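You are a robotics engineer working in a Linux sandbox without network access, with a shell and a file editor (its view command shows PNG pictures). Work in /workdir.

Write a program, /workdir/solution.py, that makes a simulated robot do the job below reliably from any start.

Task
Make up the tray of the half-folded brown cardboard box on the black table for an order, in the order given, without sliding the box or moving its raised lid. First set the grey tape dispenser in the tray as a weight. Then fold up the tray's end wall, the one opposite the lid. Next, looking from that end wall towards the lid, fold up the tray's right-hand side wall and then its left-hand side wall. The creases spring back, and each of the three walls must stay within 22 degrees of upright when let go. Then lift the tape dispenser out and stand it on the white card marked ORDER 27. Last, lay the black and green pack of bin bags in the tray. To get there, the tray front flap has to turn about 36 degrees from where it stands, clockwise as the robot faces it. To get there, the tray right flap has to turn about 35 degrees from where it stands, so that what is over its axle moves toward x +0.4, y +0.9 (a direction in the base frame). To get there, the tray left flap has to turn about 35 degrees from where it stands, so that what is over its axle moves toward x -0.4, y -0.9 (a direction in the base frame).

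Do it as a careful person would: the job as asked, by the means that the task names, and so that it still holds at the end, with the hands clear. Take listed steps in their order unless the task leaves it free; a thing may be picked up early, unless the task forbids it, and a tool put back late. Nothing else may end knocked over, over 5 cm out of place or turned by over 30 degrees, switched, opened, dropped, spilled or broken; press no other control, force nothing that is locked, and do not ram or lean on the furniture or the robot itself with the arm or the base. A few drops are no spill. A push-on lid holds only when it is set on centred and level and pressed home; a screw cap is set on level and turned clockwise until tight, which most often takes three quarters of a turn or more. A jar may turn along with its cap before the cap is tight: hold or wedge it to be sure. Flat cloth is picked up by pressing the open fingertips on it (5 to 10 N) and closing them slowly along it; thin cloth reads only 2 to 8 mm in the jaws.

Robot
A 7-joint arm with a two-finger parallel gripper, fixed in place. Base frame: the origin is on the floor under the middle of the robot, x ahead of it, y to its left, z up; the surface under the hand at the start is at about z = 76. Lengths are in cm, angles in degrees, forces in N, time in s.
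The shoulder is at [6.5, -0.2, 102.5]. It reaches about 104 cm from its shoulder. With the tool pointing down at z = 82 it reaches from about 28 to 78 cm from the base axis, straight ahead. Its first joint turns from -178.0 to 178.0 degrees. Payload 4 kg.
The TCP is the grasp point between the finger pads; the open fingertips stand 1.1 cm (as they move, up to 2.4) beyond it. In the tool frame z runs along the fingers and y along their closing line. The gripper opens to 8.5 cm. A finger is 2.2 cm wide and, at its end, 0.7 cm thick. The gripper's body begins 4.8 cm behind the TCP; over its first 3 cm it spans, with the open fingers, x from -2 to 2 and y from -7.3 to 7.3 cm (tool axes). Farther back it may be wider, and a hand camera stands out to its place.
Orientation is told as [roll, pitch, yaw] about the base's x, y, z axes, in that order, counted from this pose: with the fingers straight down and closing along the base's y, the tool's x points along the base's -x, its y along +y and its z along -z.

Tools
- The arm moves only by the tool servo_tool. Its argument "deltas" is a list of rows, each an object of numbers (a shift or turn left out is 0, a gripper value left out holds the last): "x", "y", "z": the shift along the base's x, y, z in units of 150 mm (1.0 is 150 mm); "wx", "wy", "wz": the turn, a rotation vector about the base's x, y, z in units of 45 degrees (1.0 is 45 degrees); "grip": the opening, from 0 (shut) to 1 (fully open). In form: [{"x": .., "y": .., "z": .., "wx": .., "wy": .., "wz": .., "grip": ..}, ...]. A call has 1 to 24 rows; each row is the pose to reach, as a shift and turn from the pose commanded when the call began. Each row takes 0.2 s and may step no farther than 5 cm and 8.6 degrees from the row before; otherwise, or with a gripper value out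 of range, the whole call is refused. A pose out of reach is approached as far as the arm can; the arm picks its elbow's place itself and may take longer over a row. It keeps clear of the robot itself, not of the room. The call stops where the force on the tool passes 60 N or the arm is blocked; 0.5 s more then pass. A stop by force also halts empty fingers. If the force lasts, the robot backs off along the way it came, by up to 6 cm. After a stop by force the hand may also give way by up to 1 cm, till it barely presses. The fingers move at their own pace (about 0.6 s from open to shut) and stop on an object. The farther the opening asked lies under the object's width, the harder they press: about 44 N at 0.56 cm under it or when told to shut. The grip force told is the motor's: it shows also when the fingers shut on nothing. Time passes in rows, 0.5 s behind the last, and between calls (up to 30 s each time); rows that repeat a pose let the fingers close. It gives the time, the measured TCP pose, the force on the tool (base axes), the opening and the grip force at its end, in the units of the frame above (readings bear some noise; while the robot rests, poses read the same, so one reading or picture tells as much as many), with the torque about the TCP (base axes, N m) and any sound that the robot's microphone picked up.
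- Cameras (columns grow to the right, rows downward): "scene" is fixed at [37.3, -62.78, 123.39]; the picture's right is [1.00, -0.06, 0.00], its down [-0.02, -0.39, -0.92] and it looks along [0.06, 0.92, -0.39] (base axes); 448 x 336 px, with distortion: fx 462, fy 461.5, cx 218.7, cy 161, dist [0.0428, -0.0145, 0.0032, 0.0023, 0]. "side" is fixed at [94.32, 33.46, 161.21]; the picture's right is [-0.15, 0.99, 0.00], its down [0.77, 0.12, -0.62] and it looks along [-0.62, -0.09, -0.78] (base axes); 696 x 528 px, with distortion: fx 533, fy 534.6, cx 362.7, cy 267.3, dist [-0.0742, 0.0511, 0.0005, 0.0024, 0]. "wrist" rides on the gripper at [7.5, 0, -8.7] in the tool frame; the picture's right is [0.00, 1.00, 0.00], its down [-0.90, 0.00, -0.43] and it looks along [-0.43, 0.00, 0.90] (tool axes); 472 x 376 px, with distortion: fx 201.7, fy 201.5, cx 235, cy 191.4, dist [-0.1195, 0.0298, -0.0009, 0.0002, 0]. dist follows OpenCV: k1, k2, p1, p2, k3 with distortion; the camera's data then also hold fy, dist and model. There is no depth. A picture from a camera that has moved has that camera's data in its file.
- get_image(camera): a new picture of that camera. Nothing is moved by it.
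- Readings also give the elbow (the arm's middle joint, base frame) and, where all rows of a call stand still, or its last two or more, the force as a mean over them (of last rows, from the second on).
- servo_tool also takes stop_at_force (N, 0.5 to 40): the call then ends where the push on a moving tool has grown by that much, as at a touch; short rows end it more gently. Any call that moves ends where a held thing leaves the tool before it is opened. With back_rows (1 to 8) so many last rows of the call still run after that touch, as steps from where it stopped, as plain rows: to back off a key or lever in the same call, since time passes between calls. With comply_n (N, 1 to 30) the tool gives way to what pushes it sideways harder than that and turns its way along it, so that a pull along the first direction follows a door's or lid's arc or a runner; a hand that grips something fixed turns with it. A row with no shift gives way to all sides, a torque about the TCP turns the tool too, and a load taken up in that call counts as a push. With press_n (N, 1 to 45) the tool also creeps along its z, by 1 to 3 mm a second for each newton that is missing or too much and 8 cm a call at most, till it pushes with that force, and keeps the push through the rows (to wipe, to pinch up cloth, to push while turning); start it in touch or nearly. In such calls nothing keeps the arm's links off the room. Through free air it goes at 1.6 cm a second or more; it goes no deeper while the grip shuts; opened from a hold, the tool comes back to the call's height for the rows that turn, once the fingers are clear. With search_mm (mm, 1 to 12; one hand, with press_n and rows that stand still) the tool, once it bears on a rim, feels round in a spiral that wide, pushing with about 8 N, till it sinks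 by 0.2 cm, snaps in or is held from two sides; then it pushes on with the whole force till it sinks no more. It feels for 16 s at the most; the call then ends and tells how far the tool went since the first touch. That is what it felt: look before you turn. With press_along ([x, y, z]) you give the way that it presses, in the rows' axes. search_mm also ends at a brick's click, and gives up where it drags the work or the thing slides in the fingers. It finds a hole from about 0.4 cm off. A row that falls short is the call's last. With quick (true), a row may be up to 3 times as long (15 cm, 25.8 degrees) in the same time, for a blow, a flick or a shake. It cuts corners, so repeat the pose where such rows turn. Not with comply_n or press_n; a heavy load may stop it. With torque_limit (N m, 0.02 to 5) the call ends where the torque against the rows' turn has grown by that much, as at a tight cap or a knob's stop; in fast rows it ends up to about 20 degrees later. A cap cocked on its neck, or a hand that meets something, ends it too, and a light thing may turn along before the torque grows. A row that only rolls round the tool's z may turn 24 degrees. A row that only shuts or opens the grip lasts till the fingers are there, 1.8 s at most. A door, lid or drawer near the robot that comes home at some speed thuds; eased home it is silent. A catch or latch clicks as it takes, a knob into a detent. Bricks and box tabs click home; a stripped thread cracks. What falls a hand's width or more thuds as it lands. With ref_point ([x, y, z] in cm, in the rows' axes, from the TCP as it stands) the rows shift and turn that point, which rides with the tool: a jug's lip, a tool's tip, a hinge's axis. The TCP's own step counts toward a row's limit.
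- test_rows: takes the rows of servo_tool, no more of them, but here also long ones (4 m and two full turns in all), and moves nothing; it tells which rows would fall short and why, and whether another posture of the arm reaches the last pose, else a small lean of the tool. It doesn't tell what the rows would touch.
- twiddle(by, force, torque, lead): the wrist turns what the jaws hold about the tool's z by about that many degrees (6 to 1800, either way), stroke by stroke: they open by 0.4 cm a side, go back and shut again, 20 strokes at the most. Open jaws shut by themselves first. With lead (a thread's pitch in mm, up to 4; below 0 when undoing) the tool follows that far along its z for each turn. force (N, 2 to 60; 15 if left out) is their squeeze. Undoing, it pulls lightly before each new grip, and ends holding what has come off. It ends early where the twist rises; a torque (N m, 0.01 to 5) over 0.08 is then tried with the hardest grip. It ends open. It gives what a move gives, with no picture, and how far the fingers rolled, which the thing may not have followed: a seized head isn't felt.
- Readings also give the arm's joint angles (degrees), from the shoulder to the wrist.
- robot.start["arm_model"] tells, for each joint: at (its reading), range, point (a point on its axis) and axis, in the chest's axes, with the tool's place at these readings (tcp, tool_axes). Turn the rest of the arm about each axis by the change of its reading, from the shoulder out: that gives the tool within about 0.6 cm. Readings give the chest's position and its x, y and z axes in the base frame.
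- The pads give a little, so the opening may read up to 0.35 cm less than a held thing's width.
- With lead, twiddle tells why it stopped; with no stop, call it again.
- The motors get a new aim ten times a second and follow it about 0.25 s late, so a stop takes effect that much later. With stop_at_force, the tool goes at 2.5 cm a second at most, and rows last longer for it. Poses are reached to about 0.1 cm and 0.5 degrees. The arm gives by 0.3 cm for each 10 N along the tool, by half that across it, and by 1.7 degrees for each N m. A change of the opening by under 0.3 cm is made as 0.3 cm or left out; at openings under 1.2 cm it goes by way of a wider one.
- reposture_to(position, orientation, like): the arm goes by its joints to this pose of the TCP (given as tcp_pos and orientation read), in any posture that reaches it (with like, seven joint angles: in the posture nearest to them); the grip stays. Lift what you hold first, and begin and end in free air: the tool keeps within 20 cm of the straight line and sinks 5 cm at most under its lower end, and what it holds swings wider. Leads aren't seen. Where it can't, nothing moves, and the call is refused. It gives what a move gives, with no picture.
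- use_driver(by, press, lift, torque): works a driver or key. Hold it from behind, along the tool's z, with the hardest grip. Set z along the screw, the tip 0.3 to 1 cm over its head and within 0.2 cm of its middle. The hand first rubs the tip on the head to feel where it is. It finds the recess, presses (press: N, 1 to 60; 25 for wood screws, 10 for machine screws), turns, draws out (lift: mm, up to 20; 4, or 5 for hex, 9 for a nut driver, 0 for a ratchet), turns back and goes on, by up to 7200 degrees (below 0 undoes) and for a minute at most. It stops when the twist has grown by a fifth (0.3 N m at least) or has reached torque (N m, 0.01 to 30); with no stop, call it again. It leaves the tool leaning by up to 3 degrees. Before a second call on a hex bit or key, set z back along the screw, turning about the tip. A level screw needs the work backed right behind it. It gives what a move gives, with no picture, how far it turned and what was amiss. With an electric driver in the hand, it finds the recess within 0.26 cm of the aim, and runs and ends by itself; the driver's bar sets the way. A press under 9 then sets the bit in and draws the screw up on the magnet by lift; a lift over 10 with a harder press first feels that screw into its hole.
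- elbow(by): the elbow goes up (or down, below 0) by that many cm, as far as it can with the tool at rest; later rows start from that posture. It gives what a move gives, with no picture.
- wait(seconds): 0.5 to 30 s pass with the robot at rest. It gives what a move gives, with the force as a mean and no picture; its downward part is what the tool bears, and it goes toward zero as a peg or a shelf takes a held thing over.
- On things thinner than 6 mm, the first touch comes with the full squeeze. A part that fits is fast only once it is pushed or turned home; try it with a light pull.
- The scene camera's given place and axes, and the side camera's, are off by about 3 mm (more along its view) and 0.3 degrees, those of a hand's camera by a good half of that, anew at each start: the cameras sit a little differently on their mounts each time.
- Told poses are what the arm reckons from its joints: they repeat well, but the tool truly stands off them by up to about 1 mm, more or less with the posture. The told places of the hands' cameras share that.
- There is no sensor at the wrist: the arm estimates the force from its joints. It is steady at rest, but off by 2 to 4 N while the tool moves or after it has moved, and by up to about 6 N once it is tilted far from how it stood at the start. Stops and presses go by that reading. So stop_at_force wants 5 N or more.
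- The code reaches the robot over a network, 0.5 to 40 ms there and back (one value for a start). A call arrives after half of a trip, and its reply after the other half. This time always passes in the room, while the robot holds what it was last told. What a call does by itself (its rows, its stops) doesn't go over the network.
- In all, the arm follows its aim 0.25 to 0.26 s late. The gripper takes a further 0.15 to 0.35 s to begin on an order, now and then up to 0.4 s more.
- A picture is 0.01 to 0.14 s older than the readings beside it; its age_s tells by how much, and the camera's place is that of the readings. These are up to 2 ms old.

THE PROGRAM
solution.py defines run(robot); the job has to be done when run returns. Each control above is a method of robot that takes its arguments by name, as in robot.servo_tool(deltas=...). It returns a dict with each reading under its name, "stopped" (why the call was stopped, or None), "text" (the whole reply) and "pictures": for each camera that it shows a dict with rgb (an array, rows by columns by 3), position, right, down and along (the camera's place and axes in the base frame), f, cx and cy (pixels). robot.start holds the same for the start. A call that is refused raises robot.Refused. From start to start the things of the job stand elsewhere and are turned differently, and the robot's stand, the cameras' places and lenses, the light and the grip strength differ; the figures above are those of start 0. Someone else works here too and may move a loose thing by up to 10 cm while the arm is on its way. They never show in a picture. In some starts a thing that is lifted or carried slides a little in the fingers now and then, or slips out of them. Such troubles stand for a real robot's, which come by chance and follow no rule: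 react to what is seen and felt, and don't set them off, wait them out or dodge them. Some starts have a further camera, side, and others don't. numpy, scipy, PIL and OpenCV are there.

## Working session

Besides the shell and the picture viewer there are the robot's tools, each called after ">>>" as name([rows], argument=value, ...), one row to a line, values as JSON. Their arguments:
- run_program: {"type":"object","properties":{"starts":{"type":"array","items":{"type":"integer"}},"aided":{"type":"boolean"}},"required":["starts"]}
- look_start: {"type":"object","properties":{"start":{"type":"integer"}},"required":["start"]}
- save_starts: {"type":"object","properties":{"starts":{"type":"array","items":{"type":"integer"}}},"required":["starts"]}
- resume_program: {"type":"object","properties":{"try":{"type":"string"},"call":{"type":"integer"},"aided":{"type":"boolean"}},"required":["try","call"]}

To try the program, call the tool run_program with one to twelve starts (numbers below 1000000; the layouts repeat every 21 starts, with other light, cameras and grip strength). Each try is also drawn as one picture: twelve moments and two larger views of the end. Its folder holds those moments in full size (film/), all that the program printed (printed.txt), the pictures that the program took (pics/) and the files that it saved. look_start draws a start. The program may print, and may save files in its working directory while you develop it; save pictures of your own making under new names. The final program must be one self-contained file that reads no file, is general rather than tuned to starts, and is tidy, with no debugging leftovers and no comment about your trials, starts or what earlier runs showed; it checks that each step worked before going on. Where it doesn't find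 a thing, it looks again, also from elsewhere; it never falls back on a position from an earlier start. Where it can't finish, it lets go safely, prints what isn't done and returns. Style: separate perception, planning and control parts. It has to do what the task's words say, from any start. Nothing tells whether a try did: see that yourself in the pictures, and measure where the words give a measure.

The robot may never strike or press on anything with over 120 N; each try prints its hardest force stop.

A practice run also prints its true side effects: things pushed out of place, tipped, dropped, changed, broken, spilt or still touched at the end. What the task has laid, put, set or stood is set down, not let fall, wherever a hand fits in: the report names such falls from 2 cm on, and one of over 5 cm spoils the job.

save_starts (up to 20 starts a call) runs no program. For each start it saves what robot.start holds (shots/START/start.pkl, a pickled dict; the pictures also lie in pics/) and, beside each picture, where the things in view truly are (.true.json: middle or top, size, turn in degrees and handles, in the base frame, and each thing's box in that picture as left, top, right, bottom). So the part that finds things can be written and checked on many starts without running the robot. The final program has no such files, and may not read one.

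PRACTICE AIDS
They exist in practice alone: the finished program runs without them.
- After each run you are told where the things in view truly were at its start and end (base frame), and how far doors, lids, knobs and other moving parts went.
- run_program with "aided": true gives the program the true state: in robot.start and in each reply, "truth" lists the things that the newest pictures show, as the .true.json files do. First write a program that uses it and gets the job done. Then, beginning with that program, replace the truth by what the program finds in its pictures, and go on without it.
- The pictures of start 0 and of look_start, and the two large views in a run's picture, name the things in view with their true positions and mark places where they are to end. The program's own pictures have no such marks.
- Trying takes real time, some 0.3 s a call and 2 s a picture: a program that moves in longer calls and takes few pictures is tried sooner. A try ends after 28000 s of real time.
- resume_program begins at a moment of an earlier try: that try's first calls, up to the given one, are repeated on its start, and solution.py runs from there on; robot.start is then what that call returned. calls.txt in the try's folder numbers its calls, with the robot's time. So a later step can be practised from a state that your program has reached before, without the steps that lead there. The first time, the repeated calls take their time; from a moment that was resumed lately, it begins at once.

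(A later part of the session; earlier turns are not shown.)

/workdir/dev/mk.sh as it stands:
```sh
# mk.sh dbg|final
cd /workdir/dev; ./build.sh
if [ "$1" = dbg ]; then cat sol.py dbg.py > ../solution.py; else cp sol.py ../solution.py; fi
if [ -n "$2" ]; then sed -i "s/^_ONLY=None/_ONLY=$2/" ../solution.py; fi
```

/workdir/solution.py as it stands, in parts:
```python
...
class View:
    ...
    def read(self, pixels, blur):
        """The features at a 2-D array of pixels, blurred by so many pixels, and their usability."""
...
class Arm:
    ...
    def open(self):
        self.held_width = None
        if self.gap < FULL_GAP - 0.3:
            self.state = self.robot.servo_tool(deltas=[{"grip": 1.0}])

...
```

```bash
cd /workdir && cat dev/s4_job.py; cat dev/evr.py; cat dev/build.sh
```

```text
# =============================================================================
# The job
# =============================================================================

SWEEPS = ((60, 25, -10), (70, 40, 5, -35))     # bearings from which to look over the table
ALLOWED = (68.0, 112.0)     # the walls' angles up from flat, as the task asks
UPRIGHT = (74.0, 106.0)     # the same with room for error
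# An end wall that is past upright jams its corner tabs against the side walls as these come up.
RESTS = ((82.0, 89.0), UPRIGHT, UPRIGHT)
FLATTENED = 20.0            # taken as the angle of a wall whose rim does not show above the tray
MOST_SLIDE = 3.8            # by which a thing can sink in the fingers and still be held
TRIES = 8


class Job:
    def __init__(self, robot):
        self.arm = Arm(robot)
        self.things = {}
        self.casts = []
        self.load = None    # while a thing is held: that thing as it stood, and the access to it

    # ---- Moving ----

    def room(self, but=None):
        return Room([thing for kind, thing in self.things.items() if kind is not but])

    def travel(self, goal):
        if self.load:
            thing, access = self.load
            path = plan_path(self.room(thing.kind), self.arm.pose, goal, loaded_spheres(thing, access.hold), 3.0)
        else:
            path = plan_path(self.room(), self.arm.pose, goal, hand_spheres(self.arm.gap), 0.0)
        for pose in path:
            self.arm.move(pose)

    def advance(self, goal):
        if self.arm.feel(goal, 8.0):
            raise Mishap("the hand met something")

    def release(self):
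        """Open the hand, and take the load to stand under it."""
        if self.load:
            thing = self.carried()
            self.things[thing.kind] = replace(thing, position=on_table(thing.position))
            self.load = None
        self.arm.open()

    def set_down(self, access):
        """Lower the load till it stands, let it go and draw back."""
        self.arm.feel(shifted(access.hold, -1.0 * UP), 6.0)
        if self.arm.pose[2] > access.hold[2] + MOST_SLIDE:
            raise Mishap("something is under the load")
        self.release()
        self.arm.move(access.near, 1.5)
        self.arm.move(access.hover, 2.5)

    def put_back(self):
        """Set the load down where it was taken from or, failing that, on what is under it."""
        access = self.load[1]
        try:
            self.arm.move(shifted(self.arm.pose, max(access.lifted[2] - self.arm.pose[2], 0) * UP), 1.5)
            self.travel(access.lifted)
            self.set_down(access)
        except Mishap:
            low = shifted(self.arm.pose, (access.hold[2] - 1.0 - self.arm.pose[2]) * UP)
            if self.arm.held_width and not self.arm.feel(low, 6.0):
                raise

    def let_go(self):
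        """Put back whatever is held, open the hand and lift it clear."""
        if self.load and self.arm.held_width:
            self.put_back()
        self.release()
        pose = self.arm.pose
        ends = shifted(pose, max(TABLE_Z + 13 - pose[2], 2.0) * UP + np.arange(-4, 5, 2)[:, None] * heading(pose[3]))
        room = Room([self.things[BOX]] if BOX in self.things else [])
        self.arm.feel(room.best_leg(pose, ends, hand_spheres(FULL_GAP))[0], 15.0)

    # ---- Looking ----

    def carried(self):
        """Where the load is now, or where it would stand under the hand."""
        thing, access = self.load
        pose = self.arm.pose
        turned = pose[3] - access.hold[3]
        position = pose[:3] + turn(UP, turned) @ (thing.position - access.hold[:3])
        return replace(thing, position=position, yaw=thing.yaw + turned)

    def view(self):
        picture = self.arm.picture()
        self.casts.append(colour_cast(picture))
        return View(picture, np.median(self.casts, axis=0), self.arm.gap)

    def known(self):
        return {**self.things, self.load[0].kind: self.carried()} if self.load else self.things

    def look(self, kind, view=None, radius=14.0):
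        """Look for a thing round its last place; how far it has shifted, or None if it is not seen."""
        last = self.things[kind]
        thing = find(view or self.view(), kind, self.known(), last.position, radius)
        if not is_match(thing, last):
            return None
        self.things[kind] = thing
        return thing.shift_from(last)

    def sweep(self, kinds, bearings):
        """Look over the whole table from high up, and note the things of these kinds."""
        views = []
        for bearing in sorted(bearings, reverse=bool(arm_bearing(self.arm.pose) > np.mean(bearings))):
            self.travel(survey_pose(bearing))
            views.append((self.view(), SHOULDER + 60 * heading(bearing)))
        for kind in kinds:
            found = [find(view, kind, self.things, middle, 42.0) for view, middle in views]
            found = list(filter(is_match, found))
            if found:
                self.things[kind] = likeliest(found, self.things.get(BOX))

    def locate(self, kind):
        """Place a thing exactly from close by, after looking all over for it if need be."""
        for bearings in (None, *SWEEPS):
            if bearings:
                self.sweep([kind], bearings)
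            for _ in range(3 if kind in self.things else 0):
                self.travel(plan_view(self.room(), self.arm.pose, self.things[kind]))
                shift = self.look(kind)
                if shift is None:
                    break
                if shift < 3.0:
                    return
        raise Failure(f"the {kind.name} was not found")

    def is_in_place(self, kind, onto):
        self.travel(plan_view(self.room(), self.arm.pose, self.things[onto]))
        view = self.view()
        seen = self.look(kind, view) is not None
        self.look(onto, view)
        return seen and lies_well(self.things[kind], self.things[onto])

    def measure_walls(self, *moved):
        """Look at the box after these walls may have moved, and give the walls' angles."""
        for _ in range(3):
            last = self.things[BOX]
            self.travel(plan_view(self.room(), self.arm.pose, last))
            view = self.view().without(self.things[DISPENSER], self.things.get(PACK))
            box = find_box(view, self.things, last.position, 14.0, [WALLS[index] for index in moved])
            if is_match(box, last):
                touched = [index in moved or angle not in HALF_FOLDED for index, angle in enumerate(box.angles)]
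                angles = [wall_angle(view, box, wall) or FLATTENED for wall in WALLS]
                self.things[BOX] = box.with_angles(np.where(touched, angles, box.angles))
                return self.things[BOX].angles
            self.locate(BOX)
        raise Failure("the tray's walls cannot be made out")

    def walls_outside(self, low, high):
        return [index for index, angle in enumerate(self.measure_walls(0)) if not low <= angle <= high]

    # ---- Steps ----

    def survey(self):
        pose = self.arm.pose
        self.arm.open()
        self.arm.move(shifted(pose, max(SURVEY_Z - pose[2], 0) * UP))
        self.arm.unwind(survey_pose(min(SWEEPS[0], key=lambda bearing: abs(bearing - arm_bearing(pose)))))
        self.sweep((BOX, CARD, DISPENSER, PACK), SWEEPS[0])

    def pick(self, kind, onto):
        """Go down to a thing, looking at each stage whether it is still there, and lift it."""
        def plan():
            return plan_picking(self.room(kind), self.arm.pose, self.things[kind], self.things[onto])

        def confirm(tolerance, ends_in_view):
            last = self.things[kind]
            shift = self.look(kind)
            if shift is not None and shift < 3.0 and not ends_in_view:
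                self.things[kind] = self.things[kind].abreast_of(last)
                shift = self.things[kind].shift_from(last)
            if shift is None or shift > tolerance:
                raise Mishap(f"the {kind.name} is not where it was")

        self.travel(plan().hover)
        confirm(3.0, True)
        self.advance(plan().near)
        confirm(1.8, False)
        thing, access = self.things[kind], plan()
        self.advance(access.near)
        self.advance(access.hold)
        confirm(2.0, False)
        self.arm.grasp(kind.size[1])
        self.load = (thing, access)
        self.arm.move(access.lifted, 1.5)

    def place(self, kind, onto):
        """Carry the load over its destination, see that this is still there, and set the load down."""
        thing, pick = self.load
        for _ in range(3):
            access = plan_placing(self.room(kind), thing, pick.hold, self.things[onto])
            if access.room < TOUCHING:
                break
            self.travel(access.lifted)
            shift = self.look(onto)
            if shift is None and onto is BOX:
                break
            if shift is None or shift < 1.5:
                self.set_down(access)
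                return
        raise Mishap(f"the {kind.name} cannot be set down on the {onto.name}")

    def transfer(self, kind, onto):
        lost = kind not in self.things
        for _ in range(TRIES):
            try:
                self.locate(onto)
                if lost:
                    self.locate(kind)
                lost = True
                self.pick(kind, onto)
                self.place(kind, onto)
                if self.is_in_place(kind, onto):
                    return
            except Mishap as mishap:
                print(f"Trying again: {mishap}.")
                self.let_go()
        raise Failure(f"the {kind.name} could not be put in its place")

    def roll_back(self):
        """Take hold of the pack where it lies and turn it about its axis, towards lying print up."""
        over, hold, *way, away = plan_righting(self.room(PACK), self.arm.pose, self.things[PACK])
        self.travel(over)
        self.advance(hold)
        self.arm.grasp(PACK.size[1])
        for pose in way:
            self.arm.move(pose, 1.0)
        self.arm.open()
        self.arm.move(away, 1.5)

    def right_pack(self):
        """See that the pack lies in the tray the right way up; after a fall it may have rolled over."""
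        for _ in range(TRIES):
            if abs(self.things[PACK].shape.roll) < 20:
                return
            try:
                self.roll_back()
            except Mishap as mishap:
                print(f"Trying again: {mishap}.")
                self.let_go()
            if not self.is_in_place(PACK, BOX):
                self.transfer(PACK, BOX)
        raise Failure("the pack of bin bags stays on its side")

    def push_wall(self, index, rest):
        """Push a wall past the angle `rest` by as much as it springs back."""
        box = self.things[BOX]
        over, behind, *way = plan_push(self.room(), self.arm.pose, box, index, rest)
        self.travel(over)
        self.arm.shut()
        self.advance(behind)
        self.things[BOX] = box.with_angles([*box.angles[:index], rest, *box.angles[index + 1:]])
        for pose in way:
            self.arm.move(pose, 1.0)
        self.arm.open()

    def fold(self, index):
        """Fold a wall till it rests upright, each push putting right what the last one missed."""
        low, high = RESTS[index]
        aim = (low + high) / 2
        rest = aim - 1.5
        for _ in range(TRIES):
            before = self.things[BOX]
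            try:
                if before.angles[index] < LOW_WALL:
                    self.push_wall(index, LOW_WALL + 2.0)
                self.push_wall(index, rest)
            except Mishap as mishap:
                print(f"Trying again: {mishap}.")
                self.let_go()
            angle = self.measure_walls(0, index)[index]
            if low <= angle <= high:
                return
            fell_short = LOW_WALL + 10 < angle < low and self.things[BOX].shift_from(before) < 1.0
            rest = min(rest + aim - angle, aim + 8.0) if fell_short else aim
        raise Failure(f"the {WALLS[index].name} does not stay upright")

    def mend_walls(self, low, high):
        """Fold again any wall that has been pushed back."""
        for index in self.walls_outside(low, high):
            self.fold(index)

    def take_weight_out(self):
        """Stand the dispenser on the card. If it knocked a wall down, it first has to be the weight again."""
        for _ in range(3):
            self.transfer(DISPENSER, CARD)
            if not self.walls_outside(*ALLOWED):
                return
            print("Trying again: a wall has been knocked down.")
            self.transfer(DISPENSER, BOX)
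            self.mend_walls(*UPRIGHT)
        raise Failure("the walls do not stay up without the weight")

    def withdraw(self):
        self.let_go()
        self.travel(survey_pose(np.clip(arm_bearing(self.arm.pose), min(SWEEPS[0]), max(SWEEPS[0]))))

    def steps(self):
        return [("find the things", self.survey),
                ("set the tape dispenser in the tray", partial(self.transfer, DISPENSER, BOX)),
                ("fold up the end wall", partial(self.fold, 0)),
                ("fold up the right-hand wall", partial(self.fold, 1)),
                ("fold up the left-hand wall", partial(self.fold, 2)),
                ("see that all three walls stay up", partial(self.mend_walls, *UPRIGHT)),
                ("stand the tape dispenser on the order card", self.take_weight_out),
                ("lay the pack of bin bags in the tray", partial(self.transfer, PACK, BOX)),
                ("see that the pack lies the right way up", self.right_pack),
                ("see that the walls are still up", partial(self.mend_walls, *ALLOWED))]


def run(robot):
    job = Job(robot)
    steps = job.steps()
    try:
        while steps:
            steps[0][1]()
            steps.pop(0)
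    except (Failure, Mishap, robot.Refused) as trouble:
        print(f"Stopped, because {trouble}.")
    try:
        job.withdraw()
    except (Mishap, robot.Refused) as trouble:
        print(f"The hand could not be taken clear, because {trouble}.")
    print("Not done: " + "; ".join(name for name, _ in steps) + "." if steps else "Done.")
# planner test with the dispenser moved at random
from sol import *
import sys,time
np.set_printoptions(precision=1,suppress=True,linewidth=200)
rng=np.random.default_rng(int(sys.argv[1])); N=int(sys.argv[2]); bad=0; out=[]
for it in range(N):
    off=np.array([[0,0],[10.6,3.5],[7.1,7.1],[17.7,3.5],[3.5,-3.5],[-3.5,3.5],[7.1,0],[0,7.1],[17.7,3.5]][rng.integers(9)])
    mk=lambda k,x,y,yaw:Thing(k,k.shapes[len(k.shapes)//2],np.array([x+off[0],y+off[1],76.]),yaw)
    W={BOX:mk(BOX,44.5,23.3,-25),CARD:mk(CARD,20.5,41.7,45),PACK:mk(PACK,22.7,62.2,45)}
    while True:
        d=heading(rng.uniform(0,360))*rng.uniform(4,10); D=mk(DISPENSER,64.3+d[0],-.7+d[1],45+rng.uniform(-12,12))
        gap=Room([W[BOX]]).tree.query(D.to_base(D.shape.cloud))[0].min(); q=W[BOX].to_own(D.position)
        if d@heading(45)>-6 and gap>1.5 and (q[0]>21 or q[1]<-14): break
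    W[DISPENSER]=D; room=lambda but=None:Room([t for k,t in W.items() if k is not but]); now=plan_view(room(),survey_pose(0),W[BOX]); stage='view'
    try:
        v=plan_view(room(),now,D); stage='path to view'; plan_path(room(),now,v,hand_spheres(8.5),0); stage='pick'
        a=plan_picking(room(DISPENSER),v,D,W[BOX]); stage='path to hover'; plan_path(room(),v,a.hover,hand_spheres(8.5),0)
        b=plan_placing(room(DISPENSER),D,a.hold,W[BOX]); stage='carry'; t=time.process_time(); p=plan_path(room(DISPENSER),a.lifted,b.lifted,loaded_spheres(D,a.hold),3.)
        top=max(x[2] for x in p)
        if top>89 or a.room<0.5: print('  ok',off,q[:2],'gap %.1f room %.1f top %.0f lean %.0f t %.1f'%(gap,a.room,top,a.hold[5],time.process_time()-t),flush=True)
    except Mishap as m: bad+=1; print('FAIL',stage,off,q[:2],'yaw %.0f gap %.1f'%(D.yaw,gap),flush=True)
print(bad,'of',N)
cd /workdir/dev; cat s0_head.py s1_perception.py $(ls s2_*.py s3_*.py s4_*.py 2>/dev/null) > sol.py
```

```bash
cd /workdir && bash dev/mk.sh final && python -c "import ast;ast.parse(open('solution.py').read())" && tail -5 solution.py && awk 'length>120' solution.py | wc -l
```

```text
    try:
        job.withdraw()
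    except (Mishap, robot.Refused) as trouble:
        print(f"The hand could not be taken clear, because {trouble}.")
    print("Not done: " + "; ".join(name for name, _ in steps) + "." if steps else "Done.")
0
```

>>> run_program(starts=[100,101,102,103,104,105])

```text
start 100: the program ran to its end; ended at 272 s after 126 calls; force stops 0; side effects: none; picture: runs/023_start100/film.png
truly, at the start (base frame, cm): tape dispenser middle [75.0, 2.9, 79.6], turned 45.0 degrees; half-folded box middle [55.1, 26.9, 76.1], turned -25.0 degrees; tray front flap middle [43.1, 32.5, 78.4], turned to 54.0 degrees (shut 90.0, open 0.0); tray right flap middle [49.5, 16.1, 78.4], turned to 55.0 degrees (shut 90.0, open 0.0); tray left flap middle [59.8, 38.1, 78.4], turned to 55.0 degrees (shut 90.0, open 0.0); order card middle [31.1, 45.3, 76.1], turned 45.0 degrees; roll of bin bags middle [33.3, 65.7, 78.6], turned 45.0 degrees; lid right corner tab middle [66.5, 9.6, 100.7], turned to 85.4 degrees (shut 85.0, open 0.0); lid right flap middle [65.2, 8.7, 88.5], turned to 73.0 degrees (shut 73.0, open 0.0); lid right back tab middle [63.2, 9.1, 77.6], turned to 87.7 degrees (shut 88.0, open 0.0); lid front flap middle [71.8, 19.1, 100.0], turned to 74.0 degrees (shut 74.0, open 0.0); tray right corner tab middle [39.4, 22.6, 79.8], turned to 81.0 degrees (shut 90.0, open 0.0); lid top flap middle [72.9, 18.6, 87.4], turned to 82.0 degrees (shut 82.0, open 0.0)
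truly, at the end (base frame, cm): tape dispenser middle [31.0, 45.2, 79.8], turned -135.0 degrees; half-folded box middle [55.1, 26.9, 76.1], turned -25.0 degrees; tray front flap middle [44.1, 32.0, 78.8], turned to 78.9 degrees (shut 90.0, open 0.0); tray right flap middle [50.2, 17.4, 78.9], turned to 87.7 degrees (shut 90.0, open 0.0); tray left flap middle [59.2, 36.7, 78.9], turned to 89.2 degrees (shut 90.0, open 0.0); order card middle [31.1, 45.3, 76.1], turned 45.0 degrees; roll of bin bags middle [55.4, 26.6, 78.8], turned -26.0 degrees; lid right corner tab middle [66.5, 9.6, 100.7], turned to 85.4 degrees (shut 85.0, open 0.0); lid front flap middle [71.8, 19.1, 100.0], turned to 74.0 degrees (shut 74.0, open 0.0); tray right corner tab middle [41.2, 22.8, 79.7], turned to 118.4 degrees (shut 90.0, open 0.0); lid right flap middle [65.2, 8.6, 88.5], turned to 73.0 degrees (shut 73.0, open 0.0); lid left corner tab middle [75.7, 29.3, 100.7], turned to 85.4 degrees (shut 85.0, open 0.0); tray left corner tab middle [49.2, 40.1, 79.7], turned to 120.7 degrees (shut 90.0, open 0.0); lid top flap middle [72.8, 18.6, 87.4], turned to 82.0 degrees (shut 82.0, open 0.0); lid left flap middle [75.6, 30.9, 88.5], turned to 73.0 degrees (shut 73.0, open 0.0); lid right back tab middle [63.2, 9.1, 77.6], turned to 87.7 degrees (shut 88.0, open 0.0)
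truly, parts that move: tray front flap turns from 90 (shut) to 0 (open) degrees: 54 at the start, 53.9 to 101 on the way, 78.9 at the end; tray right flap turns from 90 (shut) to 0 (open) degrees: 55 at the start, 54.9 to 105.7 on the way, 87.7 at the end; tray left flap turns from 90 (shut) to 0 (open) degrees: 55 at the start, 54.9 to 107.1 on the way, 89.2 at the end; lid right corner tab turns from 85 (shut) to 0 (open) degrees: 85.4 at the start, 85.4 to 85.4 on the way, 85.4 at the end; lid right flap turns from 73 (shut) to 0 (open) degrees: 73 at the start, 73 to 73 on the way, 73 at the end; lid right back tab turns from 88 (shut) to 0 (open) degrees: 87.7 at the start, 87.7 to 87.7 on the way, 87.7 at the end; lid front flap turns from 74 (shut) to 0 (open) degrees: 74 at the start, 74 to 74 on the way, 74 at the end; tray right corner tab turns from 90 (shut) to 0 (open) degrees: 81 at the start, 81 to 136.6 on the way, 118.4 at the end
Trying again: the thing slipped out of the fingers.
Done.

start 101: the program ran to its end; ended at 230 s after 112 calls; force stops 0; side effects: none; picture: runs/023_start101/film.png
truly, at the start (base frame, cm): tape dispenser middle [60.8, 2.9, 79.6], turned 45.0 degrees; half-folded box middle [41.0, 26.9, 76.1], turned -25.0 degrees; tray front flap middle [29.0, 32.5, 78.4], turned to 54.0 degrees (shut 90.0, open 0.0); tray right flap middle [35.4, 16.0, 78.4], turned to 55.0 degrees (shut 90.0, open 0.0); tray left flap middle [45.7, 38.1, 78.4], turned to 55.0 degrees (shut 90.0, open 0.0); order card middle [17.0, 45.3, 76.1], turned 45.0 degrees; roll of bin bags middle [19.1, 65.7, 78.6], turned 45.0 degrees; box lid middle [-8.8, 75.0, 106.5], turned to -0.0 degrees (shut 0.0, open 98.0);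 takeaway box middle [-9.0, 74.7, 104.6], turned -138.0 degrees; box lid middle [-9.0, 75.5, 100.1], turned to -0.0 degrees (shut 0.0, open 98.0); takeaway box middle [-9.3, 75.2, 98.2], turned -139.0 degrees; takeaway box middle [-10.9, 76.3, 111.1], turned -139.0 degrees; box lid middle [-10.6, 76.5, 112.9], turned to -0.0 degrees (shut 0.0, open 98.0); box lid middle [-9.7, 76.0, 93.6], turned to -0.0 degrees (shut 0.0, open 98.0); takeaway box middle [-11.3, 76.8, 117.5], turned -138.0 degrees; tray left corner tab middle [34.3, 42.1, 79.7], turned to 64.0 degrees (shut 90.0, open 0.0)
truly, at the end (base frame, cm): tape dispenser middle [16.9, 45.3, 79.8], turned 46.0 degrees; half-folded box middle [41.0, 26.9, 76.1], turned -25.0 degrees; tray front flap middle [29.9, 32.0, 78.8], turned to 78.2 degrees (shut 90.0, open 0.0); tray right flap middle [36.1, 17.4, 78.9], turned to 88.9 degrees (shut 90.0, open 0.0); tray left flap middle [45.1, 36.8, 78.9], turned to 88.2 degrees (shut 90.0, open 0.0); order card middle [16.9, 45.3, 76.1], turned 45.0 degrees; roll of bin bags middle [41.2, 26.9, 78.8], turned -26.0 degrees; lid front flap middle [57.6, 19.1, 100.0], turned to 74.0 degrees (shut 74.0, open 0.0); lid right corner tab middle [52.3, 9.6, 100.7], turned to 85.4 degrees (shut 85.0, open 0.0); lid left corner tab middle [61.5, 29.3, 100.7], turned to 85.4 degrees (shut 85.0, open 0.0); lid right flap middle [51.1, 8.6, 88.5], turned to 73.0 degrees (shut 73.0, open 0.0); lid top flap middle [58.7, 18.6, 87.4], turned to 82.0 degrees (shut 82.0, open 0.0); lid left flap middle [61.4, 30.9, 88.5], turned to 73.0 degrees (shut 73.0, open 0.0); tray right corner tab middle [27.0, 22.9, 79.8], turned to 119.5 degrees (shut 90.0, open 0.0); tray left corner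 tab middle [35.1, 40.2, 79.8], turned to 117.8 degrees (shut 90.0, open 0.0); lid back flap middle [54.4, 20.6, 76.1], turned to -0.0 degrees (shut 98.0, open 0.0)
truly, parts that move: tray front flap turns from 90 (shut) to 0 (open) degrees: 54 at the start, 53.9 to 100.5 on the way, 78.2 at the end; tray right flap turns from 90 (shut) to 0 (open) degrees: 55 at the start, 54.9 to 106 on the way, 88.9 at the end; tray left flap turns from 90 (shut) to 0 (open) degrees: 55 at the start, 54.9 to 106 on the way, 88.2 at the end; box lid turns from 0 (shut) to 98 (open) degrees: -0 at the start, -0 to -0 on the way, -0 at the end; box lid turns from 0 (shut) to 98 (open) degrees: -0 at the start, -0 to -0 on the way, -0 at the end; box lid turns from 0 (shut) to 98 (open) degrees: -0 at the start, -0 to -0 on the way, -0 at the end; box lid turns from 0 (shut) to 98 (open) degrees: -0 at the start, -0 to -0 on the way, -0 at the end; tray left corner tab turns from 90 (shut) to 0 (open) degrees: 64 at the start, 64 to 135.6 on the way, 117.8 at the end
Done.

start 102: the program ran to its end; ended at 249 s after 112 calls; force stops 0; side effects: none; picture: runs/023_start102/film.png
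truly, at the start (base frame, cm): tape dispenser middle [75.0, 2.9, 79.6], turned 45.0 degrees; half-folded box middle [55.1, 26.9, 76.1], turned -25.0 degrees; tray front flap middle [43.1, 32.5, 78.4], turned to 54.0 degrees (shut 90.0, open 0.0); tray right flap middle [49.5, 16.1, 78.4], turned to 55.0 degrees (shut 90.0, open 0.0); tray left flap middle [59.8, 38.1, 78.4], turned to 55.0 degrees (shut 90.0, open 0.0); order card middle [31.1, 45.3, 76.1], turned 45.0 degrees; roll of bin bags middle [33.3, 65.7, 78.6], turned 45.0 degrees; lid right corner tab middle [66.5, 9.6, 100.7], turned to 85.4 degrees (shut 85.0, open 0.0); tray right corner tab middle [39.4, 22.6, 79.8], turned to 81.0 degrees (shut 90.0, open 0.0); lid front flap middle [71.8, 19.1, 100.0], turned to 74.0 degrees (shut 74.0, open 0.0); lid right flap middle [65.2, 8.7, 88.5], turned to 73.0 degrees (shut 73.0, open 0.0); lid left corner tab middle [75.7, 29.4, 100.7], turned to 85.4 degrees (shut 85.0, open 0.0); lid top flap middle [72.9, 18.6, 87.4], turned to 82.0 degrees (shut 82.0, open 0.0); lid right back tab middle [63.2, 9.1, 77.6], turned to 87.7 degrees (shut 88.0, open 0.0); tray left corner tab middle [48.4, 42.1, 79.7], turned to 64.0 degrees (shut 90.0, open 0.0); lid left flap middle [75.6, 30.9, 88.5], turned to 73.0 degrees (shut 73.0, open 0.0)
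truly, at the end (base frame, cm): tape dispenser middle [31.3, 45.3, 79.8], turned -135.0 degrees; half-folded box middle [55.1, 26.9, 76.1], turned -25.0 degrees; tray front flap middle [44.2, 31.9, 78.9], turned to 81.9 degrees (shut 90.0, open 0.0); tray right flap middle [50.2, 17.4, 78.9], turned to 88.1 degrees (shut 90.0, open 0.0); tray left flap middle [59.2, 36.7, 78.9], turned to 88.7 degrees (shut 90.0, open 0.0); order card middle [31.1, 45.3, 76.1], turned 45.0 degrees; roll of bin bags middle [55.8, 26.6, 78.8], turned -24.0 degrees; lid right corner tab middle [66.5, 9.6, 100.7], turned to 85.4 degrees (shut 85.0, open 0.0); lid front flap middle [71.8, 19.1, 100.0], turned to 74.0 degrees (shut 74.0, open 0.0); tray right corner tab middle [41.4, 22.9, 79.7], turned to 122.2 degrees (shut 90.0, open 0.0); lid right flap middle [65.2, 8.6, 88.5], turned to 73.0 degrees (shut 73.0, open 0.0); lid left corner tab middle [75.7, 29.3, 100.7], turned to 85.4 degrees (shut 85.0, open 0.0); tray left corner tab middle [49.3, 40.0, 79.7], turned to 122.9 degrees (shut 90.0, open 0.0); lid top flap middle [72.9, 18.6, 87.4], turned to 82.0 degrees (shut 82.0, open 0.0); lid left flap middle [75.6, 30.9, 88.5], turned to 73.0 degrees (shut 73.0, open 0.0); lid right back tab middle [63.2, 9.1, 77.6], turned to 87.7 degrees (shut 88.0, open 0.0)
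truly, parts that move: tray front flap turns from 90 (shut) to 0 (open) degrees: 54 at the start, 53.9 to 103.9 on the way, 81.9 at the end; tray right flap turns from 90 (shut) to 0 (open) degrees: 55 at the start, 54.9 to 106.1 on the way, 88.1 at the end; tray left flap turns from 90 (shut) to 0 (open) degrees: 55 at the start, 54.9 to 106 on the way, 88.7 at the end; lid right corner tab turns from 85 (shut) to 0 (open) degrees: 85.4 at the start, 85.4 to 85.4 on the way, 85.4 at the end; tray right corner tab turns from 90 (shut) to 0 (open) degrees: 81 at the start, 81 to 140.3 on the way, 122.2 at the end; lid front flap turns from 74 (shut) to 0 (open) degrees: 74 at the start, 74 to 74 on the way, 74 at the end; lid right flap turns from 73 (shut) to 0 (open) degrees: 73 at the start, 73 to 73 on the way, 73 at the end; lid left corner tab turns from 85 (shut) to 0 (open) degrees: 85.4 at the start, 85.4 to 85.4 on the way, 85.4 at the end
Done.

start 103: the program ran to its end; ended at 239 s after 111 calls; force stops 0; side effects: none; picture: runs/023_start103/film.png
truly, at the start (base frame, cm): tape dispenser middle [71.4, -0.7, 79.6], turned 45.0 degrees; half-folded box middle [51.6, 23.4, 76.1], turned -25.0 degrees; tray front flap middle [39.6, 29.0, 78.4], turned to 54.0 degrees (shut 90.0, open 0.0); tray right flap middle [46.0, 12.5, 78.4], turned to 55.0 degrees (shut 90.0, open 0.0); tray left flap middle [56.3, 34.6, 78.4], turned to 55.0 degrees (shut 90.0, open 0.0); order card middle [27.6, 41.7, 76.1], turned 45.0 degrees; roll of bin bags middle [29.7, 62.2, 78.6], turned 45.0 degrees; lid right corner tab middle [62.9, 6.1, 100.7], turned to 85.4 degrees (shut 85.0, open 0.0); tray right corner tab middle [35.9, 19.0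, 79.8], turned to 81.0 degrees (shut 90.0, open 0.0); lid front flap middle [68.3, 15.6, 100.0], turned to 74.0 degrees (shut 74.0, open 0.0); lid left corner tab middle [72.1, 25.8, 100.7], turned to 85.4 degrees (shut 85.0, open 0.0); tray left corner tab middle [44.9, 38.6, 79.7], turned to 64.0 degrees (shut 90.0, open 0.0); lid right flap middle [61.7, 5.1, 88.5], turned to 73.0 degrees (shut 73.0, open 0.0); lid top flap middle [69.3, 15.1, 87.4], turned to 82.0 degrees (shut 82.0, open 0.0); lid left flap middle [72.0, 27.4, 88.5], turned to 73.0 degrees (shut 73.0, open 0.0); lid right back tab middle [59.7, 5.6, 77.6], turned to 87.7 degrees (shut 88.0, open 0.0)
truly, at the end (base frame, cm): tape dispenser middle [27.2, 41.7, 79.8], turned -136.0 degrees; half-folded box middle [51.6, 23.3, 76.1], turned -25.0 degrees; tray front flap middle [40.5, 28.5, 78.8], turned to 77.8 degrees (shut 90.0, open 0.0); tray right flap middle [46.7, 13.9, 78.9], turned to 88.1 degrees (shut 90.0, open 0.0); tray left flap middle [55.7, 33.2, 78.9], turned to 88.7 degrees (shut 90.0, open 0.0); order card middle [27.6, 41.8, 76.1], turned 45.0 degrees; roll of bin bags middle [51.5, 23.2, 78.8], turned -26.0 degrees; lid right corner tab middle [62.9, 6.0, 100.7], turned to 85.4 degrees (shut 85.0, open 0.0); lid front flap middle [68.3, 15.6, 100.0], turned to 74.0 degrees (shut 74.0, open 0.0); lid left corner tab middle [72.1, 25.8, 100.7], turned to 85.4 degrees (shut 85.0, open 0.0); tray right corner tab middle [37.6, 19.3, 79.8], turned to 118.0 degrees (shut 90.0, open 0.0); lid right flap middle [61.7, 5.1, 88.5], turned to 73.0 degrees (shut 73.0, open 0.0); lid top flap middle [69.3, 15.1, 87.4], turned to 82.0 degrees (shut 82.0, open 0.0); tray left corner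 tab middle [45.7, 36.6, 79.8], turned to 118.2 degrees (shut 90.0, open 0.0); lid left flap middle [72.0, 27.4, 88.5], turned to 73.0 degrees (shut 73.0, open 0.0); lid right back tab middle [59.7, 5.6, 77.6], turned to 87.7 degrees (shut 88.0, open 0.0)
truly, parts that move: tray front flap turns from 90 (shut) to 0 (open) degrees: 54 at the start, 53.9 to 100.1 on the way, 77.8 at the end; tray right flap turns from 90 (shut) to 0 (open) degrees: 55 at the start, 54.9 to 105.9 on the way, 88.1 at the end; tray left flap turns from 90 (shut) to 0 (open) degrees: 55 at the start, 54.9 to 106.3 on the way, 88.7 at the end; lid right corner tab turns from 85 (shut) to 0 (open) degrees: 85.4 at the start, 85.4 to 85.4 on the way, 85.4 at the end; tray right corner tab turns from 90 (shut) to 0 (open) degrees: 81 at the start, -0.1 to 135.9 on the way, 118 at the end; lid front flap turns from 74 (shut) to 0 (open) degrees: 74 at the start, 74 to 74 on the way, 74 at the end; lid left corner tab turns from 85 (shut) to 0 (open) degrees: 85.4 at the start, 85.4 to 85.4 on the way, 85.4 at the end; tray left corner tab turns from 90 (shut) to 0 (open) degrees: 64 at the start, 64 to 135.3 on the way, 118.2 at the end
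Done.

start 104: the program ran to its end; ended at 252 s after 113 calls; force stops 0; side effects: none; picture: runs/023_start104/film.png
truly, at the start (base frame, cm): tape dispenser middle [75.0, 2.9, 79.6], turned 45.0 degrees; half-folded box middle [55.1, 26.9, 76.1], turned -25.0 degrees; tray front flap middle [43.1, 32.5, 78.4], turned to 54.0 degrees (shut 90.0, open 0.0); tray right flap middle [49.5, 16.1, 78.4], turned to 55.0 degrees (shut 90.0, open 0.0); tray left flap middle [59.8, 38.1, 78.4], turned to 55.0 degrees (shut 90.0, open 0.0); order card middle [31.1, 45.3, 76.1], turned 45.0 degrees; roll of bin bags middle [33.3, 65.7, 78.6], turned 45.0 degrees; lid right corner tab middle [66.5, 9.6, 100.7], turned to 85.4 degrees (shut 85.0, open 0.0); lid right flap middle [65.2, 8.7, 88.5], turned to 73.0 degrees (shut 73.0, open 0.0); tray right corner tab middle [39.4, 22.6, 79.8], turned to 81.0 degrees (shut 90.0, open 0.0); lid front flap middle [71.8, 19.1, 100.0], turned to 74.0 degrees (shut 74.0, open 0.0); lid right back tab middle [63.2, 9.1, 77.6], turned to 87.7 degrees (shut 88.0, open 0.0); lid top flap middle [72.9, 18.6, 87.4], turned to 82.0 degrees (shut 82.0, open 0.0); lid left corner tab middle [75.7, 29.4, 100.7], turned to 85.4 degrees (shut 85.0, open 0.0); lid back flap middle [68.5, 20.7, 76.1], turned to -0.0 degrees (shut 98.0, open 0.0); tray left corner tab middle [48.4, 42.1, 79.7], turned to 64.0 degrees (shut 90.0, open 0.0)
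truly, at the end (base frame, cm): tape dispenser middle [30.7, 44.9, 79.8], turned -135.0 degrees; half-folded box middle [55.1, 26.8, 76.1], turned -25.0 degrees; tray front flap middle [44.1, 32.0, 78.8], turned to 78.5 degrees (shut 90.0, open 0.0); tray right flap middle [50.1, 17.2, 78.9], turned to 85.4 degrees (shut 90.0, open 0.0); tray left flap middle [59.1, 36.6, 78.9], turned to 91.2 degrees (shut 90.0, open 0.0); order card middle [31.1, 45.3, 76.1], turned 45.0 degrees; roll of bin bags middle [55.2, 26.7, 78.8], turned -25.0 degrees; lid right corner tab middle [66.5, 9.5, 100.7], turned to 85.4 degrees (shut 85.0, open 0.0); lid front flap middle [71.8, 19.1, 100.0], turned to 74.0 degrees (shut 74.0, open 0.0); tray right corner tab middle [41.2, 22.7, 79.8], turned to 113.8 degrees (shut 90.0, open 0.0); lid right flap middle [65.2, 8.6, 88.5], turned to 73.0 degrees (shut 73.0, open 0.0); lid left corner tab middle [75.7, 29.3, 100.7], turned to 85.4 degrees (shut 85.0, open 0.0); tray left corner tab middle [49.1, 40.0, 79.7], turned to 122.7 degrees (shut 90.0, open 0.0); lid top flap middle [72.9, 18.6, 87.4], turned to 82.0 degrees (shut 82.0, open 0.0); lid left flap middle [75.6, 30.9, 88.5], turned to 73.0 degrees (shut 73.0, open 0.0); lid right back tab middle [63.2, 9.1, 77.6], turned to 87.7 degrees (shut 88.0, open 0.0)
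truly, parts that move: tray front flap turns from 90 (shut) to 0 (open) degrees: 54 at the start, 53.9 to 100.1 on the way, 78.5 at the end; tray right flap turns from 90 (shut) to 0 (open) degrees: 55 at the start, 54.9 to 103.2 on the way, 85.4 at the end; tray left flap turns from 90 (shut) to 0 (open) degrees: 55 at the start, 54.9 to 108.8 on the way, 91.2 at the end; lid right corner tab turns from 85 (shut) to 0 (open) degrees: 85.4 at the start, 85.4 to 85.4 on the way, 85.4 at the end; lid right flap turns from 73 (shut) to 0 (open) degrees: 73 at the start, 73 to 73 on the way, 73 at the end; tray right corner tab turns from 90 (shut) to 0 (open) degrees: 81 at the start, 81 to 131.1 on the way, 113.8 at the end; lid front flap turns from 74 (shut) to 0 (open) degrees: 74 at the start, 74 to 74 on the way, 74 at the end; lid right back tab turns from 88 (shut) to 0 (open) degrees: 87.7 at the start, 87.7 to 87.7 on the way, 87.7 at the end
Done.

start 105: the program ran to its end; ended at 240 s after 112 calls; force stops 0; side effects: none; picture: runs/023_start105/film.png
truly, at the start (base frame, cm): tape dispenser middle [64.3, -0.7, 79.6], turned 45.0 degrees; half-folded box middle [44.5, 23.4, 76.1], turned -25.0 degrees; tray front flap middle [32.5, 29.0, 78.4], turned to 54.0 degrees (shut 90.0, open 0.0); tray right flap middle [38.9, 12.5, 78.4], turned to 55.0 degrees (shut 90.0, open 0.0); tray left flap middle [49.2, 34.6, 78.4], turned to 55.0 degrees (shut 90.0, open 0.0); order card middle [20.5, 41.7, 76.1], turned 45.0 degrees; roll of bin bags middle [22.7, 62.2, 78.6], turned 45.0 degrees; lid right corner tab middle [55.9, 6.1, 100.7], turned to 85.4 degrees (shut 85.0, open 0.0); lid front flap middle [61.2, 15.6, 100.0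], turned to 74.0 degrees (shut 74.0, open 0.0); lid right flap middle [54.6, 5.1, 88.5], turned to 73.0 degrees (shut 73.0, open 0.0); lid left corner tab middle [65.1, 25.8, 100.7], turned to 85.4 degrees (shut 85.0, open 0.0); lid top flap middle [62.3, 15.1, 87.4], turned to 82.0 degrees (shut 82.0, open 0.0); lid left flap middle [65.0, 27.4, 88.5], turned to 73.0 degrees (shut 73.0, open 0.0); tray right corner tab middle [28.8, 19.0, 79.8], turned to 81.0 degrees (shut 90.0, open 0.0); lid right back tab middle [52.6, 5.6, 77.6], turned to 87.7 degrees (shut 88.0, open 0.0); lid back flap middle [57.9, 17.1, 76.1], turned to -0.0 degrees (shut 98.0, open 0.0)
truly, at the end (base frame, cm): tape dispenser middle [20.4, 41.8, 79.8], turned 45.0 degrees; half-folded box middle [44.5, 23.3, 76.1], turned -25.0 degrees; tray front flap middle [33.5, 28.5, 78.8], turned to 78.7 degrees (shut 90.0, open 0.0); tray right flap middle [39.5, 13.8, 78.9], turned to 87.9 degrees (shut 90.0, open 0.0); tray left flap middle [48.5, 33.1, 78.9], turned to 89.9 degrees (shut 90.0, open 0.0); order card middle [20.5, 41.8, 76.1], turned 46.0 degrees; roll of bin bags middle [44.8, 23.2, 78.8], turned -25.0 degrees; lid front flap middle [61.2, 15.6, 100.0], turned to 74.0 degrees (shut 74.0, open 0.0); lid right corner tab middle [55.8, 6.0, 100.7], turned to 85.4 degrees (shut 85.0, open 0.0); lid left corner tab middle [65.0, 25.8, 100.7], turned to 85.4 degrees (shut 85.0, open 0.0); lid right flap middle [54.6, 5.1, 88.5], turned to 73.0 degrees (shut 73.0, open 0.0); lid top flap middle [62.2, 15.1, 87.4], turned to 82.0 degrees (shut 82.0, open 0.0); lid left flap middle [64.9, 27.3, 88.5], turned to 73.0 degrees (shut 73.0, open 0.0); tray right corner tab middle [30.6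, 19.3, 79.7], turned to 118.4 degrees (shut 90.0, open 0.0); tray left corner tab middle [38.5, 36.5, 79.7], turned to 121.5 degrees (shut 90.0, open 0.0); lid back flap middle [57.9, 17.1, 76.1], turned to -0.0 degrees (shut 98.0, open 0.0)
truly, parts that move: tray front flap turns from 90 (shut) to 0 (open) degrees: 54 at the start, 53.9 to 100.9 on the way, 78.7 at the end; tray right flap turns from 90 (shut) to 0 (open) degrees: 55 at the start, 54.9 to 105.9 on the way, 87.9 at the end; tray left flap turns from 90 (shut) to 0 (open) degrees: 55 at the start, 54.9 to 107.7 on the way, 89.9 at the end; lid right corner tab turns from 85 (shut) to 0 (open) degrees: 85.4 at the start, 85.4 to 85.4 on the way, 85.4 at the end; lid front flap turns from 74 (shut) to 0 (open) degrees: 74 at the start, 74 to 74 on the way, 74 at the end; lid right flap turns from 73 (shut) to 0 (open) degrees: 73 at the start, 73 to 73 on the way, 73 at the end; lid left corner tab turns from 85 (shut) to 0 (open) degrees: 85.4 at the start, 85.4 to 85.4 on the way, 85.4 at the end; lid top flap turns from 82 (shut) to 0 (open) degrees: 82 at the start, 82 to 82 on the way, 82 at the end
Done.
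```

View /workdir/runs/023_start103/film.png

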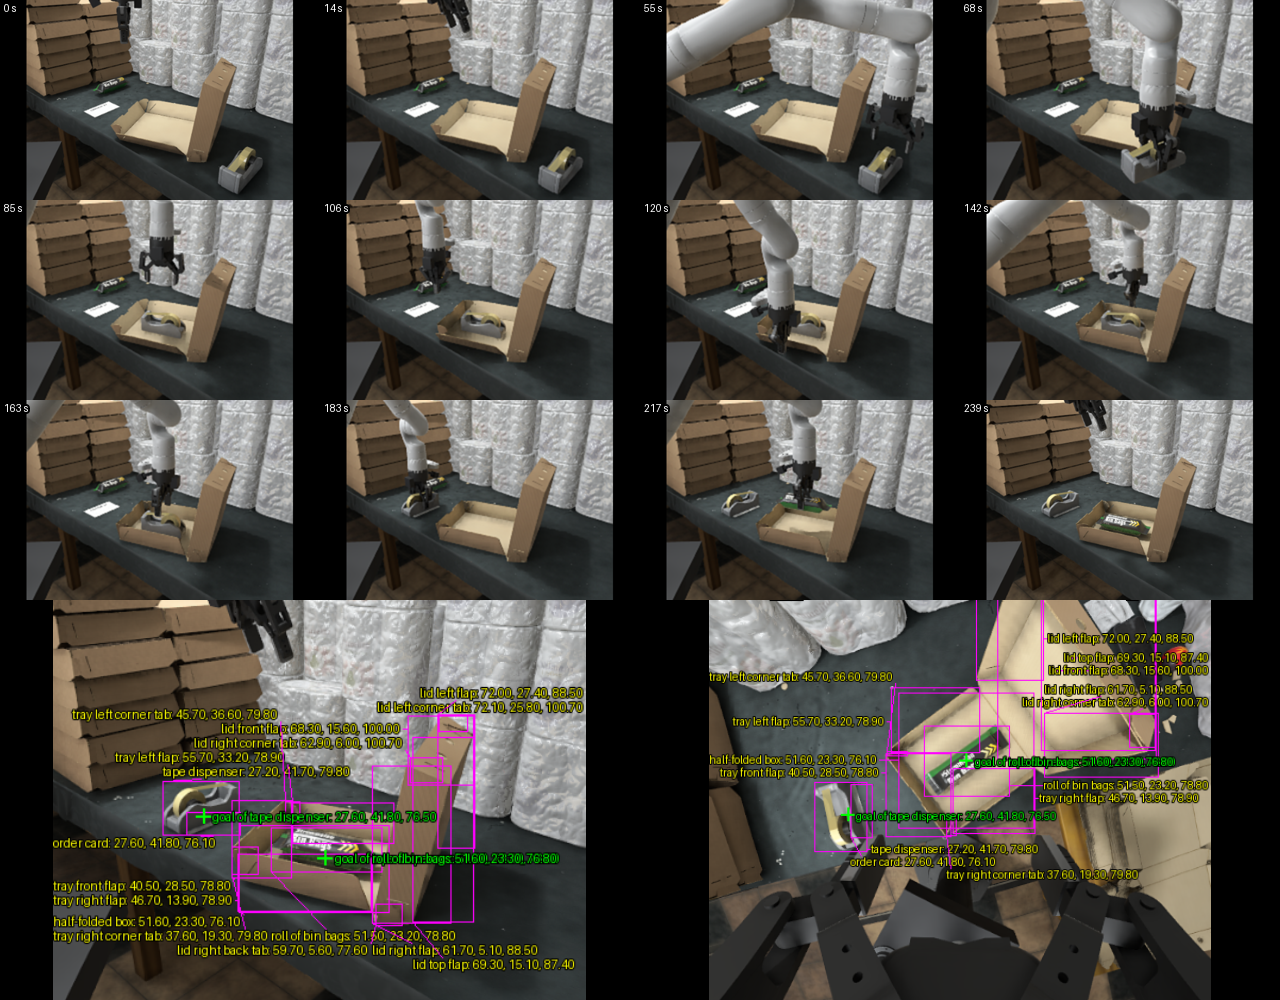

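```bash
cd /workdir; ls runs/023_start103 runs/023_start103/pics runs/023_start103/film; cut -c1-170 runs/023_start103/calls.txt | head -120
```

```text
runs/023_start103:
calls.txt
film
film.png
pics
printed.txt
solution.py

runs/023_start103/film:
00_0s.png
01_14s.png
02_55s.png
03_68s.png
04_85s.png
05_106s.png
06_120s.png
07_142s.png
08_163s.png
09_183s.png
10_217s.png
11_239s.png

runs/023_start103/pics:
000_scene.json
000_scene.png
000_side.json
000_side.png
000_wrist.json
000_wrist.png
005_wrist.json
005_wrist.png
008_wrist.json
008_wrist.png
010_wrist.json
010_wrist.png
013_wrist.json
013_wrist.png
018_wrist.json
018_wrist.png
021_wrist.json
021_wrist.png
024_wrist.json
024_wrist.png
032_wrist.json
032_wrist.png
042_wrist.json
042_wrist.png
055_wrist.json
055_wrist.png
068_wrist.json
068_wrist.png
080_wrist.json
080_wrist.png
083_wrist.json
083_wrist.png
085_wrist.json
085_wrist.png
087_wrist.json
087_wrist.png
090_wrist.json
090_wrist.png
093_wrist.json
093_wrist.png
098_wrist.json
098_wrist.png
106_wrist.json
106_wrist.png
109_wrist.json
109_wrist.png
111_wrist.json
111_wrist.png
113_wrist.json
113_wrist.png
116_wrist.json
116_wrist.png
119_wrist.json
119_wrist.png
124_wrist.json
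124_wrist.png
132_wrist.json
132_wrist.png
134_wrist.json
134_wrist.png
1 0.9 s servo_tool
2 8.6 s reposture_to
3 11.3 s servo_tool
4 11.3 s get_image
5 14.0 s servo_tool
6 14.0 s get_image
7 16.0 s servo_tool
8 16.0 s get_image
9 41.5 s servo_tool
10 41.5 s get_image
11 44.6 s servo_tool
12 47.5 s servo_tool
13 49.5 s servo_tool
14 49.5 s get_image
15 55.0 s servo_tool
16 55.0 s get_image
17 56.3 s servo_tool
18 59.8 s servo_tool
19 59.8 s get_image
20 62.2 s servo_tool
21 64.1 s servo_tool
22 67.7 s servo_tool
23 69.3 s servo_tool
24 71.0 s servo_tool
25 71.0 s get_image
26 77.0 s servo_tool
27 77.9 s servo_tool
28 79.2 s servo_tool
29 80.5 s servo_tool
30 81.8 s servo_tool
31 84.9 s servo_tool
32 87.8 s servo_tool
33 87.8 s get_image
34 93.3 s servo_tool
35 94.8 s servo_tool
36 99.5 s servo_tool
37 101.2 s servo_tool
38 102.1 s servo_tool
39 103.8 s servo_tool
40 105.9 s servo_tool
41 107.2 s servo_tool
42 110.3 s servo_tool
43 110.3 s get_image
44 113.4 s servo_tool
45 115.3 s servo_tool
46 120.0 s servo_tool
47 121.5 s servo_tool
48 122.6 s servo_tool
49 124.5 s servo_tool
50 126.7 s servo_tool
51 128.2 s servo_tool
52 129.7 s servo_tool
53 129.7 s get_image
54 132.4 s servo_tool
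55 134.1 s servo_tool
56 138.8 s servo_tool
57 140.4 s servo_tool
58 141.5 s servo_tool
59 143.4 s servo_tool
60 145.5 s servo_tool
61 147.0 s servo_tool
62 148.8 s servo_tool
63 148.8 s get_image
64 150.4 s servo_tool
65 150.4 s get_image
66 153.6 s servo_tool
67 153.6 s get_image
68 157.3 s servo_tool
69 157.3 s get_image
70 163.3 s servo_tool
71 163.3 s get_image
72 165.4 s servo_tool
73 168.5 s servo_tool
74 168.5 s get_image
75 171.2 s servo_tool
76 173.1 s servo_tool
77 176.6 s servo_tool
78 176.6 s get_image
79 181.6 s servo_tool
80 182.7 s servo_tool
81 183.9 s servo_tool
82 185.6 s servo_tool
83 186.9 s servo_tool
84 188.2 s servo_tool
85 188.2 s get_image
86 192.7 s servo_tool
87 192.7 s get_image
88 194.6 s servo_tool
89 194.6 s get_image
90 199.0 s servo_tool
91 199.0 s get_image
92 204.6 s servo_tool
93 204.6 s get_image
94 206.8 s servo_tool
95 209.1 s servo_tool
96 209.1 s get_image
97 212.4 s servo_tool
98 214.1 s servo_tool
99 217.1 s servo_tool
100 217.1 s get_image
101 223.0 s servo_tool
102 224.0 s servo_tool
103 225.3 s servo_tool
104 226.4 s servo_tool
105 227.8 s servo_tool
106 228.7 s servo_tool
107 228.7 s get_image
108 232.5 s servo_tool
109 232.5 s get_image
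110 235.2 s servo_tool
111 239.3 s servo_tool
```

```bash
cd /workdir && mkdir -p view && python -c "
import cv2,numpy as np
ims=[cv2.imread('runs/023_start103/pics/%s_wrist.png'%n) for n in ('013','032','042','055','068','080')]
cv2.imwrite('view/b.png',np.vstack([np.hstack(ims[:3]),np.hstack(ims[3:])]))"
```

```text
(no output)
```

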